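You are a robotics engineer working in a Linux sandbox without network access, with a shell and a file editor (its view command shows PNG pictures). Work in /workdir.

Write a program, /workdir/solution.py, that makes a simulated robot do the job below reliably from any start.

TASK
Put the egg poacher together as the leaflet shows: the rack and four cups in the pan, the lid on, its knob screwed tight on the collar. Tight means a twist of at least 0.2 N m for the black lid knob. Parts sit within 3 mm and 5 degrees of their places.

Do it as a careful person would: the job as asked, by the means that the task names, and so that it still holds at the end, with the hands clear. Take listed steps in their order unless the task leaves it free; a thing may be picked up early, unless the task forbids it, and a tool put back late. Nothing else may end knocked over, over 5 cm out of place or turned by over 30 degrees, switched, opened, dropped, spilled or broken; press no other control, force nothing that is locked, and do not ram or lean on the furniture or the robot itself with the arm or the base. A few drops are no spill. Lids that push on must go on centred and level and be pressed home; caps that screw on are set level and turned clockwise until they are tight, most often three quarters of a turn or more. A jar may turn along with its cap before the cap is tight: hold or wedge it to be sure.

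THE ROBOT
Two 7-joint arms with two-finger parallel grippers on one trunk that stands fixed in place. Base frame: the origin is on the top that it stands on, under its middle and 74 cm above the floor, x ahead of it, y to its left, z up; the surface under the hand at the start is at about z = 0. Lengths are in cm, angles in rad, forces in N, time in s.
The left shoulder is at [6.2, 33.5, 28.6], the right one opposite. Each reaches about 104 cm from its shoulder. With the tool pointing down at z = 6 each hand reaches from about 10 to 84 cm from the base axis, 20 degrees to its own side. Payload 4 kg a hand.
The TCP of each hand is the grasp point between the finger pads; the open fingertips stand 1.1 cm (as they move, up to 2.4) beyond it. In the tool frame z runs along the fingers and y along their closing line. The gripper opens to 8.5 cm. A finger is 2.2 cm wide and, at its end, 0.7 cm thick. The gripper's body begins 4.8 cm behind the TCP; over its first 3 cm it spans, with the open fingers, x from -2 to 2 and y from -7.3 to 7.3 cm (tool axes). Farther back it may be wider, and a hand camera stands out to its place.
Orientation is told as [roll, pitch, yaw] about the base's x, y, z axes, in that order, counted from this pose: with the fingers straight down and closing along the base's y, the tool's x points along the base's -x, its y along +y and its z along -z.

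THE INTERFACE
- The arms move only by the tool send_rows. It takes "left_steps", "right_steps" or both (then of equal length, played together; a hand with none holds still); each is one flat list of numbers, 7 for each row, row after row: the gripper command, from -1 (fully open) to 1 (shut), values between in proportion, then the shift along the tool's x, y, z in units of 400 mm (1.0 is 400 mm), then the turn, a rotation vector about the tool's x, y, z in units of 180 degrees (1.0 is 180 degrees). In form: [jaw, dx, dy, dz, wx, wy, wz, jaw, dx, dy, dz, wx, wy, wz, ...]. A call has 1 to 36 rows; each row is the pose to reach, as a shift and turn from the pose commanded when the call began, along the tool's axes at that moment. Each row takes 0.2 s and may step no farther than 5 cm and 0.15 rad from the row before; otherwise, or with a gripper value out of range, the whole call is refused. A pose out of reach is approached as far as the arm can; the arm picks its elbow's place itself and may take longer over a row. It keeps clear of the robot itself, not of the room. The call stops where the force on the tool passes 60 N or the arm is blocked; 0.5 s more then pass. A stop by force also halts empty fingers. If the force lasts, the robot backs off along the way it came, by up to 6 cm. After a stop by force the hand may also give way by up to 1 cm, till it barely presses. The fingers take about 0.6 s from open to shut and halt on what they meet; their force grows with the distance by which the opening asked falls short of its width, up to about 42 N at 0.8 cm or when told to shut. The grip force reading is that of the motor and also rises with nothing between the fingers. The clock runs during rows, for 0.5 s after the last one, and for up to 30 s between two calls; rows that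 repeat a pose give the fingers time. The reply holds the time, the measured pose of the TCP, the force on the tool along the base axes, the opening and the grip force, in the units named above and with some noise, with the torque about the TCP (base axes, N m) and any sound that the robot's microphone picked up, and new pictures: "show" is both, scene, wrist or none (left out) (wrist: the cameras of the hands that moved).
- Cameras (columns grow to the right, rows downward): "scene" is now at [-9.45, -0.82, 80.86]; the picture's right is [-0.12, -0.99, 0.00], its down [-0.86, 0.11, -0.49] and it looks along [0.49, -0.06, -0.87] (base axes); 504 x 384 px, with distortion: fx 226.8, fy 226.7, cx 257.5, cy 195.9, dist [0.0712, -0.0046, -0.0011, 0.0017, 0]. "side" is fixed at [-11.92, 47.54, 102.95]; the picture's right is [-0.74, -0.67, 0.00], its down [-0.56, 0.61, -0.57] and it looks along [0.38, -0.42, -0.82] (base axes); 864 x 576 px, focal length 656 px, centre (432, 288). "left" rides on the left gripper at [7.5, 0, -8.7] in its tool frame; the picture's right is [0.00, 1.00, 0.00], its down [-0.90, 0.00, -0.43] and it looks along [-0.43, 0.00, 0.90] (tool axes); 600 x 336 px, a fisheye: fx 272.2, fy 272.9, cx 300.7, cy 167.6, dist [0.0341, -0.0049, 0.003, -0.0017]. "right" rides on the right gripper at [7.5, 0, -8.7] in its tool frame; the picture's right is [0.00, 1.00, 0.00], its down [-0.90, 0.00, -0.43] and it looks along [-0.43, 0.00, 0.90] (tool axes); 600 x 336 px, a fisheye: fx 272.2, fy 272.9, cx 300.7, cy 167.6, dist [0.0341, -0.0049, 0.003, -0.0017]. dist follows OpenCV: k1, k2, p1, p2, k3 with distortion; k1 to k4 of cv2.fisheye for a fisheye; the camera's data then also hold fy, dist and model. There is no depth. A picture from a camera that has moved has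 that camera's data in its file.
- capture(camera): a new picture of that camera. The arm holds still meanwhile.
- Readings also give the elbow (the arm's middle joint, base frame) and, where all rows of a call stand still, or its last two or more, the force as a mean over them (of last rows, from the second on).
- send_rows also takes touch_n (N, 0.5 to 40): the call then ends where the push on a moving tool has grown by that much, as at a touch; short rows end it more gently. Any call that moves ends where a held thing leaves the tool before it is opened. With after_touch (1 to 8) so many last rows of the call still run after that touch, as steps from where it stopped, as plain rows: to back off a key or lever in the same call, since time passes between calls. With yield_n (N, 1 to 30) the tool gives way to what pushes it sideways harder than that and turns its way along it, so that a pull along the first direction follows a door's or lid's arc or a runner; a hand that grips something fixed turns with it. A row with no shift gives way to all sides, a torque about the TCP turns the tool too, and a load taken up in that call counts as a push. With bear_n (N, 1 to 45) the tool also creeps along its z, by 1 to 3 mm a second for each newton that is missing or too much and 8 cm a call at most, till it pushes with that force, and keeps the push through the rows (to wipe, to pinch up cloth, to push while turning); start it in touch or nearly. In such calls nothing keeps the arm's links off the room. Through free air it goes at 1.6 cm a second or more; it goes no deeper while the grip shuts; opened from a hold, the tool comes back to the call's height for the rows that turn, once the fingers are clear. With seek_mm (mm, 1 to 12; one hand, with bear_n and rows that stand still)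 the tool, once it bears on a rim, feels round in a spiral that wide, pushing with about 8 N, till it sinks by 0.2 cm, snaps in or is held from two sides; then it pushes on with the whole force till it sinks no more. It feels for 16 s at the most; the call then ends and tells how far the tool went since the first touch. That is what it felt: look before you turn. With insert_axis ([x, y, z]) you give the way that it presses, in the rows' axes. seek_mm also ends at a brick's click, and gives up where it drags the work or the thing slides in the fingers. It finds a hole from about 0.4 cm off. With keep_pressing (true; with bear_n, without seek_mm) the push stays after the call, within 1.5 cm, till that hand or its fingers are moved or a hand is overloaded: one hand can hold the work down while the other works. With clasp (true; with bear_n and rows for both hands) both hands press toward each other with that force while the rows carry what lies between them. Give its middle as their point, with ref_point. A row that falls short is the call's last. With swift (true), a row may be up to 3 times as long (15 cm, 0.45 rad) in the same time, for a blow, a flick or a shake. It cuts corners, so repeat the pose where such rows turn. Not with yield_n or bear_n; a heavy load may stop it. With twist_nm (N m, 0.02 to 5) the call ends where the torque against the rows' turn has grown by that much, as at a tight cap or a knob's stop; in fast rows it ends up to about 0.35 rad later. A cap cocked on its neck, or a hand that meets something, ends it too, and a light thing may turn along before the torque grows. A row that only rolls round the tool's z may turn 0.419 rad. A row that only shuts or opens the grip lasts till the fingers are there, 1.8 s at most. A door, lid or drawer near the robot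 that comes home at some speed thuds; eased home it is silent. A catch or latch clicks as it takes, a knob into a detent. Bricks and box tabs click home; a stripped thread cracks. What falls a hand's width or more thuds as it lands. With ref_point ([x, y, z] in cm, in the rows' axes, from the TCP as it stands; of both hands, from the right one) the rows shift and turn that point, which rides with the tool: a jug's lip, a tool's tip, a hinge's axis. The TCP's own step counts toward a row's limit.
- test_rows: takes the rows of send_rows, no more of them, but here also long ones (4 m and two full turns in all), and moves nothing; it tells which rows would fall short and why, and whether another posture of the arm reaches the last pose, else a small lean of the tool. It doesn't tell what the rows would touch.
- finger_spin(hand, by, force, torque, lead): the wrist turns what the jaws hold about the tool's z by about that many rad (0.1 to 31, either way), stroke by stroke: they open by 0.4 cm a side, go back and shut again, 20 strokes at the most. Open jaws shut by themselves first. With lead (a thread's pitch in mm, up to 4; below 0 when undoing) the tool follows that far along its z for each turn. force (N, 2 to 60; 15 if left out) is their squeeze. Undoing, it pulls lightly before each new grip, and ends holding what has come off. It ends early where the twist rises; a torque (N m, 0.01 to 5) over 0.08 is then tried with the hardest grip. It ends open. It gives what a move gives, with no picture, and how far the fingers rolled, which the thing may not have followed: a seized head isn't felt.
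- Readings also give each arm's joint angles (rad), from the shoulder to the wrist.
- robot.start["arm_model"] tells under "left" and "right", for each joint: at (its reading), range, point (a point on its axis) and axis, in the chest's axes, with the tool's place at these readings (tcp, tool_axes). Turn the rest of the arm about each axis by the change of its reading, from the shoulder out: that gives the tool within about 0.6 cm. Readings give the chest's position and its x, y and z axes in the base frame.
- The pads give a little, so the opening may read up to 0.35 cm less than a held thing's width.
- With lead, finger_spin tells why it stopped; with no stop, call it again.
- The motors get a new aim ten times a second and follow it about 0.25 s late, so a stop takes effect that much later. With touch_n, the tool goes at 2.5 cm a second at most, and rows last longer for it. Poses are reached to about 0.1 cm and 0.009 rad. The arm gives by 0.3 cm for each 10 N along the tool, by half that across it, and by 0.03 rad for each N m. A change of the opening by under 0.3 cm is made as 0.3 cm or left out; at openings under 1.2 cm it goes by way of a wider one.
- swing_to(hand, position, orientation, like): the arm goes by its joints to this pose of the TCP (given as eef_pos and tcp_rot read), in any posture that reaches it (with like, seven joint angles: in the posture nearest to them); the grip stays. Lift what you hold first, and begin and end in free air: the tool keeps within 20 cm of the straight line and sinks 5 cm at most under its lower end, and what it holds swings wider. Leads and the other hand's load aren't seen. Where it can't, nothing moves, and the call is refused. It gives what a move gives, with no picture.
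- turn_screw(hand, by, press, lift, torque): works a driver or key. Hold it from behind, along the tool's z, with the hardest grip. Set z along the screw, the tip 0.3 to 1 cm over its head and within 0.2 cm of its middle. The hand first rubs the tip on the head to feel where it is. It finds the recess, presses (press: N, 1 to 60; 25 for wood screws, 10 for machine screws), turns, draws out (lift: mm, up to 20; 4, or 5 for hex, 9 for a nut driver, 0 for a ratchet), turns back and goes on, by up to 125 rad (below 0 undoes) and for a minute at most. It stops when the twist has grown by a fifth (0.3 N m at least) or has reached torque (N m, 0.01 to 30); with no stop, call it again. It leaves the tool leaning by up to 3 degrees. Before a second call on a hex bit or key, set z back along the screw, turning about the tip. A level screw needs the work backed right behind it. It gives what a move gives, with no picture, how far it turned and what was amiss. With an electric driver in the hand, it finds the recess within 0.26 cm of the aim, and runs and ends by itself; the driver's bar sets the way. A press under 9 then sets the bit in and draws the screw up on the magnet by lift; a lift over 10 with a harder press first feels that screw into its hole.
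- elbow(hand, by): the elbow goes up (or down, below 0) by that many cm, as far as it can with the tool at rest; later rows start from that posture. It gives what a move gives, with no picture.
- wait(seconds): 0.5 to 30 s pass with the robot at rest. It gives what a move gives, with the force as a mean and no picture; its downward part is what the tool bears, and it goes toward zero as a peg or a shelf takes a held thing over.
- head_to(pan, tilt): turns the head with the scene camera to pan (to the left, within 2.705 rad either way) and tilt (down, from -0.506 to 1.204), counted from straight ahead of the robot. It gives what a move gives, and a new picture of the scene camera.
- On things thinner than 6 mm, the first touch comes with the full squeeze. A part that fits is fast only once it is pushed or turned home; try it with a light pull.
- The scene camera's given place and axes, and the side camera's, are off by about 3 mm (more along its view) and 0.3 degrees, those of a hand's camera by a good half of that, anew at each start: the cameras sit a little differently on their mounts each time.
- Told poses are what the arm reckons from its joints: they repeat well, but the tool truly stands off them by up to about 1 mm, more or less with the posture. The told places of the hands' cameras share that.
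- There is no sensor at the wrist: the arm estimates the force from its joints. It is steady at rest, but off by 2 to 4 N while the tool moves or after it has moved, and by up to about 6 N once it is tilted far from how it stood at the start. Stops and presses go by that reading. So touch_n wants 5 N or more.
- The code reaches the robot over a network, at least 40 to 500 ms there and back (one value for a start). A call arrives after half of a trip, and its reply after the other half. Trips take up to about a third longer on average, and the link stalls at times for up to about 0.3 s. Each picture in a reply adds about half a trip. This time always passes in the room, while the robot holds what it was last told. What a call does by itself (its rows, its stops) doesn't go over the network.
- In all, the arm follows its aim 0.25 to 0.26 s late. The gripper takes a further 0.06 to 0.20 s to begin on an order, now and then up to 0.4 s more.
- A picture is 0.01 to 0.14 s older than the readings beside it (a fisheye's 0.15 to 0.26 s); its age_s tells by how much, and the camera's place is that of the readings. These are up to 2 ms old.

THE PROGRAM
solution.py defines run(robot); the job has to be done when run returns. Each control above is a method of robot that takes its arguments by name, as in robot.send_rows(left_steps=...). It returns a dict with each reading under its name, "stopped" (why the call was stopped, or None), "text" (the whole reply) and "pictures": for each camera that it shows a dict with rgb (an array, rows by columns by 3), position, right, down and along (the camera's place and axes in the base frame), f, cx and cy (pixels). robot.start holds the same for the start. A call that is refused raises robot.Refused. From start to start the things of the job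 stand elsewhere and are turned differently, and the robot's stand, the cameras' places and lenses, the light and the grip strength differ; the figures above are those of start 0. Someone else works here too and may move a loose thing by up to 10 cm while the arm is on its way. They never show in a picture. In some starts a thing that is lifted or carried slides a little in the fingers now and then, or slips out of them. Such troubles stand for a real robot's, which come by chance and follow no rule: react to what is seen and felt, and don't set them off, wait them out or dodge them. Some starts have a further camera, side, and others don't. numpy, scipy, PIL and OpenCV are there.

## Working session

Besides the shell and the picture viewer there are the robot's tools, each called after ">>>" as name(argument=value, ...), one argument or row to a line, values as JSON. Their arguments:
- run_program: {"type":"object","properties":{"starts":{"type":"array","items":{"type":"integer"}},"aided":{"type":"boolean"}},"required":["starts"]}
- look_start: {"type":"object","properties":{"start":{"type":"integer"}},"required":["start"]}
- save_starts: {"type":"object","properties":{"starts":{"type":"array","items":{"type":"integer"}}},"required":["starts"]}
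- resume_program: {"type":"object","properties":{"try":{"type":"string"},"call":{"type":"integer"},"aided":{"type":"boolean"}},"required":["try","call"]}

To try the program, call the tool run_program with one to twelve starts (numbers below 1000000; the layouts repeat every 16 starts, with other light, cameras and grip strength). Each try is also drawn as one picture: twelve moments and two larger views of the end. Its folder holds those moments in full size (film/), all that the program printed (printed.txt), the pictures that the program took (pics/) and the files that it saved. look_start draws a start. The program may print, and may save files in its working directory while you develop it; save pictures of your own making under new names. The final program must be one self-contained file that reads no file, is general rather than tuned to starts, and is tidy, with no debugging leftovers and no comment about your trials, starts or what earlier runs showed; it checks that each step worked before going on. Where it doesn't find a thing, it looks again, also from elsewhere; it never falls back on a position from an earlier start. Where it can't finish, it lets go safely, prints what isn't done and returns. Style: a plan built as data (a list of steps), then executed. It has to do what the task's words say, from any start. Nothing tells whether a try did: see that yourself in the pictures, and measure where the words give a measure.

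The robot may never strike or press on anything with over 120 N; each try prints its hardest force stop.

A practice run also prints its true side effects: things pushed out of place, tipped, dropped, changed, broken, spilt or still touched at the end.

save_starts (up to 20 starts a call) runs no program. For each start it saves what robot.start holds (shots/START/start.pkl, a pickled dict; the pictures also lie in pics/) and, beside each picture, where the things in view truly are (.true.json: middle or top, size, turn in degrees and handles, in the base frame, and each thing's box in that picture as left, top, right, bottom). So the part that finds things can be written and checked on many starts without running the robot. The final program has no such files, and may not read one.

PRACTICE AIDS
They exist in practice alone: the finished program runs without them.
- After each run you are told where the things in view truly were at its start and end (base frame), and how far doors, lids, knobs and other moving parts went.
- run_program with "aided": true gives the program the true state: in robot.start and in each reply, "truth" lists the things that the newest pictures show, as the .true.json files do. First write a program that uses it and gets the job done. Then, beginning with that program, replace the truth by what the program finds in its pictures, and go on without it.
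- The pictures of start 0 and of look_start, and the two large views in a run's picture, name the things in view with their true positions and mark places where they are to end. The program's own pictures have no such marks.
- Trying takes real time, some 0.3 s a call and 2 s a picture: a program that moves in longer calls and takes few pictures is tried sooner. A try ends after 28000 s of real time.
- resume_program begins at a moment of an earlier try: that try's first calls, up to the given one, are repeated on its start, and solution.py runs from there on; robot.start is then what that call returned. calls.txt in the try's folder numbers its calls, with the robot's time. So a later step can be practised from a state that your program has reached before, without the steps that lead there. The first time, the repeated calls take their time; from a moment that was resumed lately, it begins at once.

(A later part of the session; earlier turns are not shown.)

View /workdir/m0.png

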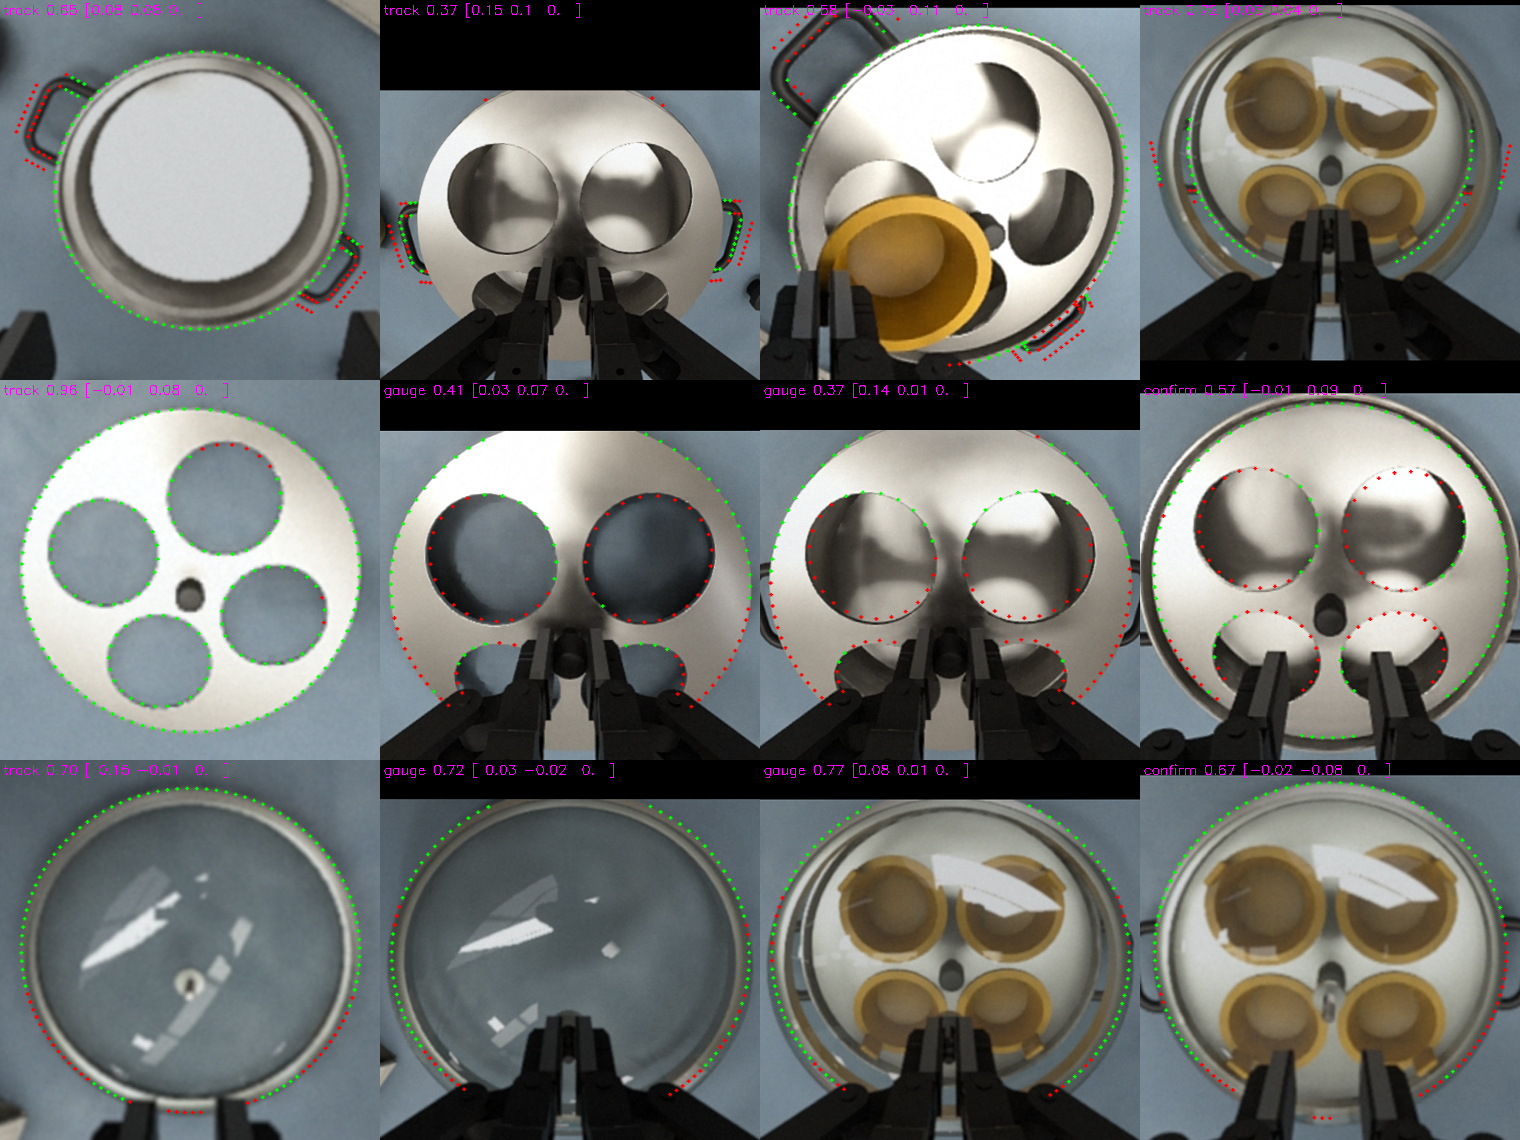

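View /workdir/m1.png

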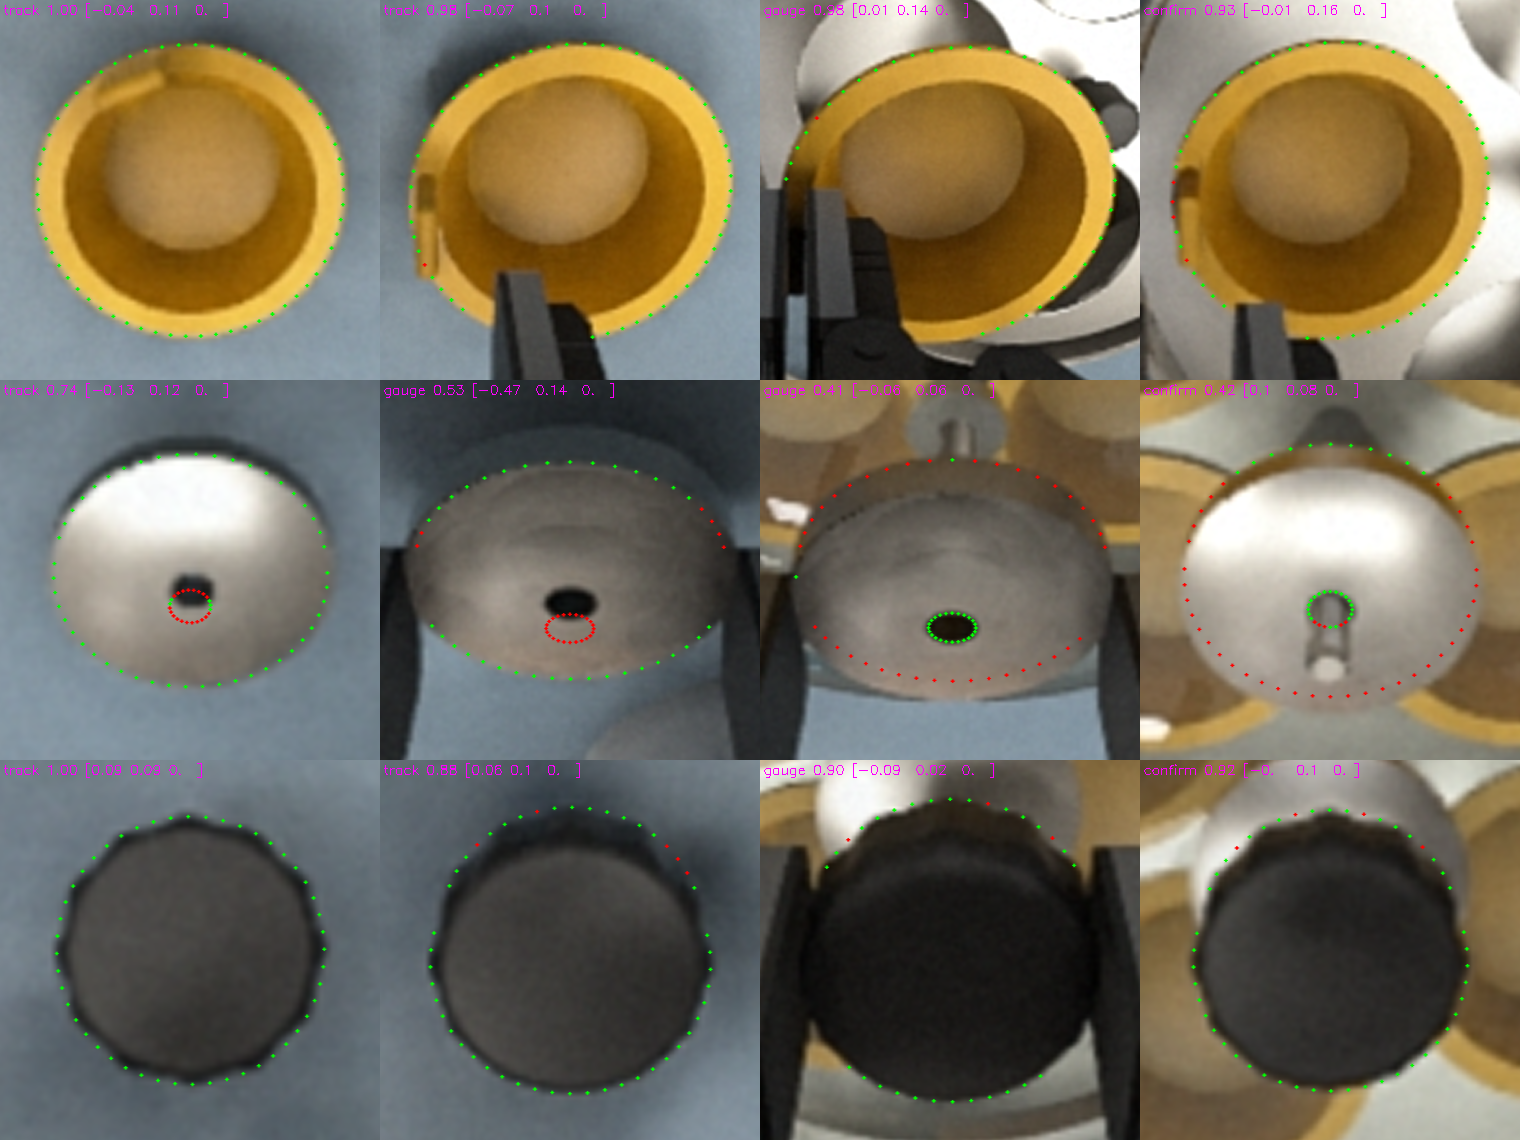

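```bash
cd /workdir && ls src dev runs && wc -l src/*.py dev/*.py && cat src/a_head.py src/b_arm.py src/c_room.py
```

```text
dev:
L.py
cam.py
exp0.py
fake.py
kin0.py
lib0.py
mont.py
prof.py
t.py
t1.py
t2.py
t3.py
t4.py
t5.py
v0.py
w_log.py
w_truth.py

runs:
002_start8
003_start4
004_start8
005_start24
005_start40
005_start8
006_start24
007_start24
008_start24
009_start24
010_start24
011_start0
011_start6

src:
a_head.py
b_arm.py
c_room.py
d_parts.py
e_view.py
f_find.py
g_hand.py
h_job.py
i_look.py
z_plan.py
  105 src/a_head.py
  118 src/b_arm.py
  123 src/c_room.py
   99 src/d_parts.py
  194 src/e_view.py
   20 src/f_find.py
  115 src/g_hand.py
  405 src/h_job.py
   16 src/i_look.py
   41 src/z_plan.py
   49 dev/L.py
   22 dev/cam.py
   18 dev/exp0.py
   48 dev/fake.py
   58 dev/kin0.py
   38 dev/lib0.py
   16 dev/mont.py
   16 dev/prof.py
   20 dev/t.py
   19 dev/t1.py
    8 dev/t2.py
   13 dev/t3.py
   25 dev/t4.py
   10 dev/t5.py
   41 dev/v0.py
   64 dev/w_log.py
   35 dev/w_truth.py
 1736 total
"""Puts the egg poacher together: rack, four cups, lid, collar and knob, in the leaflet's order.

Lengths are in cm, angles in rad, forces in N; places are in the robot's base frame.
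"""
from dataclasses import dataclass, field, replace
from itertools import product

import cv2
import numpy as np
from scipy import ndimage
from scipy.spatial.distance import cdist
from scipy.spatial.transform import Rotation

UP = np.array([0.0, 0.0, 1.0])
TOOL_DOWN = np.diag([-1.0, 1.0, -1.0])
SIDES = ("left", "right")


class Setback(Exception):
    """Something did not go as meant; the step may look again and try anew."""


# ---------------------------------------------------------------- geometry

def unit(v):
    return v / np.maximum(np.linalg.norm(v, axis=-1, keepdims=True), 1e-9)


def dot(a, b):
    return (a * b).sum(-1)


def wrap(angle, period=2 * np.pi):
    return (angle + period / 2) % period - period / 2


def around(count):
    return np.arange(count) * 2 * np.pi / count


def heading(angle):
    """The level unit vectors at these angles."""
    return np.stack([np.cos(angle), np.sin(angle), np.zeros_like(angle)], -1)


def turn(vector):
    return Rotation.from_rotvec(vector).as_matrix()


def spin(angle):
    return turn(np.multiply.outer(angle, UP))


def tool_axes(yaw, lean=0.0):
    """The tool pointing down, leaning about its closing line, then turned about the upright."""
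    return spin(yaw) @ turn(np.multiply.outer(lean, [0.0, 1.0, 0.0])) @ TOOL_DOWN


def apart(a, b):
    """The level distance between places."""
    return np.linalg.norm(np.asarray(a)[..., :2] - np.asarray(b)[..., :2], axis=-1)


@dataclass(eq=False)
class Pose:
    """A place with axes, or a batch of them."""
    at: np.ndarray
    axes: np.ndarray = field(default_factory=lambda: np.eye(3))

    @staticmethod
    def stack(poses):
        return Pose(np.array([p.at for p in poses], float), np.array([p.axes for p in poses]))

    def __getitem__(self, index):
        return Pose(self.at[index], self.axes[index])

    def __matmul__(self, other):
        return Pose(self.at + dot(self.axes, other.at[..., None, :]), self.axes @ other.axes)

    def inverse(self):
        axes = self.axes.swapaxes(-1, -2)
        return Pose(-dot(axes, self.at[..., None, :]), axes)

    def place(self, points):
        return np.asarray(points) @ self.axes.swapaxes(-1, -2) + self.at[..., None, :]

    def shifted(self, by):
        return Pose(self.at + by, self.axes)

    def level(self, height):
        return Pose(np.array([*self.at[:2], height]), spin(self.yaw))

    def turn_to(self, other):
        """The rotation vector, in base axes, that takes these axes to the other's."""
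        return Rotation.from_matrix(other.axes @ self.axes.swapaxes(-1, -2)).as_rotvec()

    @property
    def yaw(self):
        return np.arctan2(self.axes[..., 1, 0], self.axes[..., 0, 0])

    @property
    def tilt(self):
        return np.arccos(np.clip(self.axes[..., 2, 2], -1, 1))


# ---------------------------------------------------------------- the robot's shape and reach

WIDEST = 8.5
PAD_HALF = 1.1
CAMERA = Pose(np.array([7.5, 0.0, -8.7]), turn([0.0, -0.445, 0.0]) @ spin(np.pi / 2))
PARKED = np.array([0.0, -0.35, 0.0, 1.05, 0.0, 1.8, 0.0])
SWIVELS = (0.0, -0.3, 0.3, -0.65, 0.65, -1.0, 1.0)

# Bulk is told as balls: rows of x, y, z and radius.
MAST = np.array([[0, 0, 2.5, 5.7], [-9.5, 0, 84, 11]]
                + [[x, 0, 11, 3.7] for x in (-8, -4.5, -1, 2, 5)]
                + [[-0.25 * (z - 13), 0, z, 3.0] for z in range(16, 76, 4)])
PALM = np.array([[0, 0, -6.8, 2.8], [0, 0, -10, 4.1], [0, 0, -13.5, 4.1], [0, 0, -17, 4.1], [0, 0, -21, 4.1],
                 [0, 0, -25.5, 4.6], [0, -4.8, -7.3, 2.3], [0, 4.8, -7.3, 2.3], [-4.6, 0, -10.5, 3.0],
                 [5.0, -2.6, -15, 2.7], [5.0, 2.6, -15, 2.7], [7.8, 0, -9.8, 2.3]])
NOTHING = np.zeros((0, 4))


def tip_reach(opening):
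    """How far the fingertips stand beyond the TCP."""
    return np.interp(opening, [1.5, 4.0, 5.5, 7.0, WIDEST], [2.44, 2.23, 2.01, 1.63, 1.09])


def hand_balls(opening):
    """The hand's bulk in its tool frame."""
    finger = [(-0.55, 0.35, 0.65, 0.7), (0.55, 0.35, 0.65, 0.7), (0, 0.5, 2.1, 1.25), (0, 0.9, 3.7, 1.5),
              (0, 1.2, 5.6, 2.0)]
    return np.vstack([PALM, [[x, side * (opening / 2 + out), tip_reach(opening) - back, radius]
                             for side in (-1, 1) for x, out, back, radius in finger]])


def moved(balls, pose):
    centres = pose.place(balls[:, :3])
    return np.concatenate([centres, np.broadcast_to(balls[:, 3:], (*centres.shape[:-1], 1))], -1)


def angle_about(axis, a, b):
    return np.arctan2(dot(np.cross(a, b), axis), dot(a, b) - dot(a, axis) * dot(b, axis))


class Arm:
    """One arm's kinematics. Postures come in batches, one to a row."""

    def __init__(self, model, chest):
        self.zero = np.array(model["at"])
        self.limits = np.array(model["range"]) + [0.1, -0.1]
        self.points = chest.place(model["point"])
        self.axes = unit(np.array(model["axis"]) @ chest.axes.T)
        self.tool = chest @ Pose(np.array(model["tcp"]), Rotation.from_matrix(model["tool_axes"]).as_matrix().T)
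        self.shoulder = np.array([*self.points[0, :2], self.points[1, 2]])
        self.base = np.array([[*self.shoulder[:2], z, 5.3] for z in (2, 7, 12, 17, 22)])
        self.lengths = np.linalg.norm(np.diff([*self.points[1::2], self.tool.at], axis=0), axis=1)

    def forward(self, q):
        """The tool's pose, and a point on each joint's axis and its direction."""
        link, points, axes = Pose(np.zeros((len(q), 3)), np.tile(np.eye(3), (len(q), 1, 1))), [], []
        for point, axis, angle in zip(self.points, self.axes, (q - self.zero).T):
            points.append(link.axes @ point + link.at)
            axes.append(link.axes @ axis)
            turned = link.axes @ turn(np.outer(angle, axis))
            link = Pose(points[-1] - turned @ point, turned)
        return link @ self.tool, np.stack(points, 1), np.stack(axes, 1)

    def follow(self, q, goal, rounds=4):
        """The postures that reach the goal with the least joint motion, as rows do, and which of them do."""
        for _ in range(rounds):
            tool, points, axes = self.forward(q)
            miss = np.hstack([(goal.at - tool.at) / 30, tool.turn_to(goal)])
            rates = np.concatenate([np.cross(axes, tool.at[:, None] - points) / 30, axes], 2)
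            q = q + (rates @ np.linalg.solve(rates.swapaxes(1, 2) @ rates + 1e-4 * np.eye(6), miss[..., None]))[..., 0]
        return q, np.linalg.norm(miss, axis=1) < 0.005

    def within(self, q):
        return ((q > self.limits[:, 0]) & (q < self.limits[:, 1])).all(1)

    def solve(self, goal, swivel):
        """Postures for the goals with the elbow swivelled so far from the top, and which of them are real."""
        upper, fore, hand = self.lengths
        reach = goal.at - hand * goal.axes[..., 2] - self.shoulder
        line = unit(reach)
        side = unit(np.cross(UP, line))
        out = np.cross(line, side) * np.cos(swivel)[:, None] + side * np.sin(swivel)[:, None]
        bend = np.arccos(np.clip((dot(reach, reach) - upper ** 2 - fore ** 2) / (2 * upper * fore), -1, 0.99))
        rise = np.arctan2(fore * np.sin(bend), upper + fore * np.cos(bend))[:, None]
        elbow = line * np.cos(rise) + out * np.sin(rise)
        q = np.zeros((len(line), 7))
        q[:, 0] = np.arctan2(elbow[:, 1], elbow[:, 0]) * np.sign(self.axes[0, 2])
        q[:, 1], q[:, 3], q[:, 5] = np.arccos(elbow[:, 2]), bend, 1.0
        _, points, axes = self.forward(q)
        q[:, 2] = angle_about(axes[:, 2], points[:, 5] - points[:, 4], line)
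        tool, points, axes = self.forward(q)
        q[:, 4] = angle_about(axes[:, 4], tool.axes[..., 2], goal.axes[..., 2])
        q[:, 5] = np.arccos(np.clip(dot(unit(points[:, 5] - points[:, 4]), goal.axes[..., 2]), -1, 1))
        tool, _, axes = self.forward(q)
        q[:, 6] = angle_about(axes[:, 6], tool.axes[..., 0], goal.axes[..., 0])
        q, real = self.follow(q, goal)
        flipped = wrap(q * [1, -1, 1, 1, 1, 1, 1] + [np.pi, 0, np.pi, 0, 0, 0, 0])
        q = np.where(np.abs(wrap(q[:, 2:3])) < 2.0, wrap(q), flipped)
        return q, real & self.within(q)

    def balls(self, q, carried):
        """The bulk of upper arm, forearm and hand; `carried` is the hand's own, with its load."""
        tool, points, axes = self.forward(q)
        shoulder, elbow, wrist = points[:, 1], points[:, 3], points[:, 5]

        def hinge(i, half, radius):
            return [(points[:, i] + way * half * axes[:, i], radius) for way in (-1, 1)]

        def limb(a, b, *spots):
            return [(a + share * (b - a), radius) for share, radius in spots]

        upper = hinge(1, 2.8, 5.4) + limb(shoulder, elbow, (0.2, 6.3), (0.36, 5.4), (0.5, 5), (0.64, 5.4), (0.8, 6.3))
        fore = (hinge(3, 2.8, 5.4) + limb(elbow, wrist, (0.24, 5.8), (0.43, 4.8), (0.62, 4.2), (0.8, 4.8))
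                + hinge(5, 2.0, 4.4))
        limbs = [np.stack([np.c_[at, np.full(len(q), radius)] for at, radius in part], 1) for part in (upper, fore)]
        return *limbs, moved(carried, tool)


# ---------------------------------------------------------------- keeping clear of things

ROBOT_GAP = 1.2
ROOM_GAP = 3.0
PART_GAP = 0.4
CLOSE = 3.0
SILL_DEPTH = 8.0
LEAFLET_WIDTH, LEAFLET_HEIGHT, LEAFLET_LEAN = 42.0, 26.5, 0.35


@dataclass
class Room:
    """The mat, with a wall along its right and far edges, and the leaflet that stands on it."""
    right: float
    left: float
    near: float
    far: float
    leaflet: np.ndarray

    def on_mat(self, points, margin):
        x, y = points[..., 0], points[..., 1]
        return np.minimum.reduce([y - self.right, self.left - y, x - self.near, self.far - x]) > margin

    def from_leaflet(self, points):
        x, y, z = np.moveaxis(points - self.leaflet, -1, 0)
        gaps = [z * np.sin(LEAFLET_LEAN) - x * np.cos(LEAFLET_LEAN), np.abs(y) - LEAFLET_WIDTH / 2, z - LEAFLET_HEIGHT]
        return np.linalg.norm(np.maximum(gaps, 0), axis=0)

    def from_furniture(self, points):
        x, y, _ = np.moveaxis(points, -1, 0)
        return np.minimum.reduce([self.from_leaflet(points), y - self.right, self.far - SILL_DEPTH - x])


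@dataclass
class Space:
    """What one arm has to keep clear of. Posts are upright cylinders: rows of x, y, top and radius."""
    arm: Arm
    carried: np.ndarray
    room: Room
    robot: np.ndarray
    posts: np.ndarray
    floor: float = -3.0

    def slack(self, q):
        """By how much each posture keeps more than the gaps asked; below zero it comes too near."""
        upper, fore, hand = self.arm.balls(q, self.carried)
        balls = np.concatenate([upper, fore, hand], 1)
        centres, radii = balls[..., :3], balls[..., 3]
        robot = cdist(centres.reshape(-1, 3), self.robot[:, :3]) - self.robot[:, 3]
        gaps = [robot.min(1).reshape(radii.shape) - radii - ROBOT_GAP,
                self.room.from_furniture(centres) - radii - ROOM_GAP,
                hand[..., 2] - hand[..., 3] - self.floor]
        own = np.concatenate([upper, np.broadcast_to(self.arm.base, (len(q), *self.arm.base.shape))], 1)
        own_gap = np.linalg.norm(hand[:, :, None, :3] - own[:, None, :, :3], axis=-1) - own[:, None, :, 3]
        gaps.append(own_gap.min(2) - hand[..., 3] - ROBOT_GAP)
        for x, y, top, radius in self.posts:
            beside, above = apart(hand, [x, y]) - radius, hand[..., 2] - top
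            gaps.append(np.hypot(np.maximum(beside, 0), np.maximum(above, 0)) - hand[..., 3] - PART_GAP)
        return np.minimum.reduce([gap.min(1) for gap in gaps])

    def postures(self, goals, rise):
        """Ways to be at one of the goals and go straight up from it: (goal's index, posture on top, cost)."""
        index = np.repeat(np.arange(len(goals.at)), len(SWIVELS))
        swivel = np.tile(SWIVELS, len(goals.at))
        q, good = self.arm.solve(goals[index], swivel)
        slack = np.full(len(q), CLOSE)
        for height in np.linspace(0, rise, int(np.ceil(rise / 4)) + 1):
            index, swivel, q, slack = index[good], swivel[good], q[good], slack[good]
            if not len(q):
                return index, q, slack
            q, good = self.arm.follow(q, goals[index].shifted(height * UP))
            slack = np.minimum(slack, self.slack(q))
            good &= self.arm.within(q) & (slack > 0)
        cramped = np.maximum(0.3 - np.minimum(q - self.arm.limits[:, 0], self.arm.limits[:, 1] - q), 0).sum(1)
        cost = 0.8 * np.abs(swivel) + 0.6 * (CLOSE - slack) + 3 * cramped
        return index[good], q[good], cost[good]

    def passable(self, starts, ends, step, least, sway):
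        """Which of these joint-space lines stay clear, sink little and sway the load by no more than allowed."""
        count = int(np.abs(ends - starts).max() / step) + 2
        share = np.linspace(0, 1, count)[:, None]
        q = (starts[:, None] * (1 - share) + ends[:, None] * share).reshape(-1, 7)
        tool = self.arm.forward(q)[0]
        at, upward = tool.at.reshape(-1, count, 3), tool.axes[:, 2].reshape(-1, count, 3)
        chord = at[:, :1] * (1 - share) + at[:, -1:] * share
        good = np.linalg.norm(at - chord, axis=-1).max(1) < 17
        good &= at[..., 2].min(1) > np.minimum(at[:, 0, 2], at[:, -1, 2]) - 4
        good &= dot(upward, upward[:, :1]).min(1) >= np.cos(sway)
        if good.any():
            good[good] = self.slack(q.reshape(-1, count, 7)[good].reshape(-1, 7)).reshape(-1, count).min(1) > least
        return good

    def route(self, start, goal, sway=np.pi):
        """Postures by which the joints can swing from start to goal, or None."""
        least = min(self.slack(np.array([start, goal])).min(), 0) - 0.05
        if self.passable(start[None], goal[None], 0.04, least, sway)[0]:
            return [goal]
        random = np.random.default_rng(0)
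        for stops, spread in ((1, 0.2), (2, 0.2), (1, 0.5), (2, 0.5), (3, 0.4)):
            share = np.linspace(0, 1, stops + 2)[:, None]
            paths = np.tile(start * (1 - share) + goal * share, (400, 1, 1))
            via = paths[:, 1:-1].reshape(-1, 7)
            if sway < np.pi:
                tool = self.arm.forward(via)[0]
                upright = self.arm.forward(start[None])[0].axes[0]
                axes = spin(wrap(tool.yaw - Pose(start[:3], upright).yaw)) @ upright
                shift = random.normal(0, 25 * spread, (len(via), 3))
                via = self.arm.follow(via, Pose(tool.at + shift, axes))[0]
            else:
                via = via + random.normal(0, spread, via.shape)
            paths[:, 1:-1] = via.reshape(-1, stops, 7)
            paths = paths[(self.arm.within(via) & (self.slack(via) > 0)).reshape(-1, stops).all(1)]
            paths = paths[np.argsort(np.linalg.norm(np.diff(paths, axis=1), axis=2).sum(1))][:60]
            for step in (0.2, 0.04):
                for leg in range(stops + 1):
                    if len(paths):
                        paths = paths[self.passable(paths[:, leg], paths[:, leg + 1], step, least, sway)][:30]
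                paths = paths[:4]
            if len(paths):
                return list(paths[0, 1:])
        return None
```

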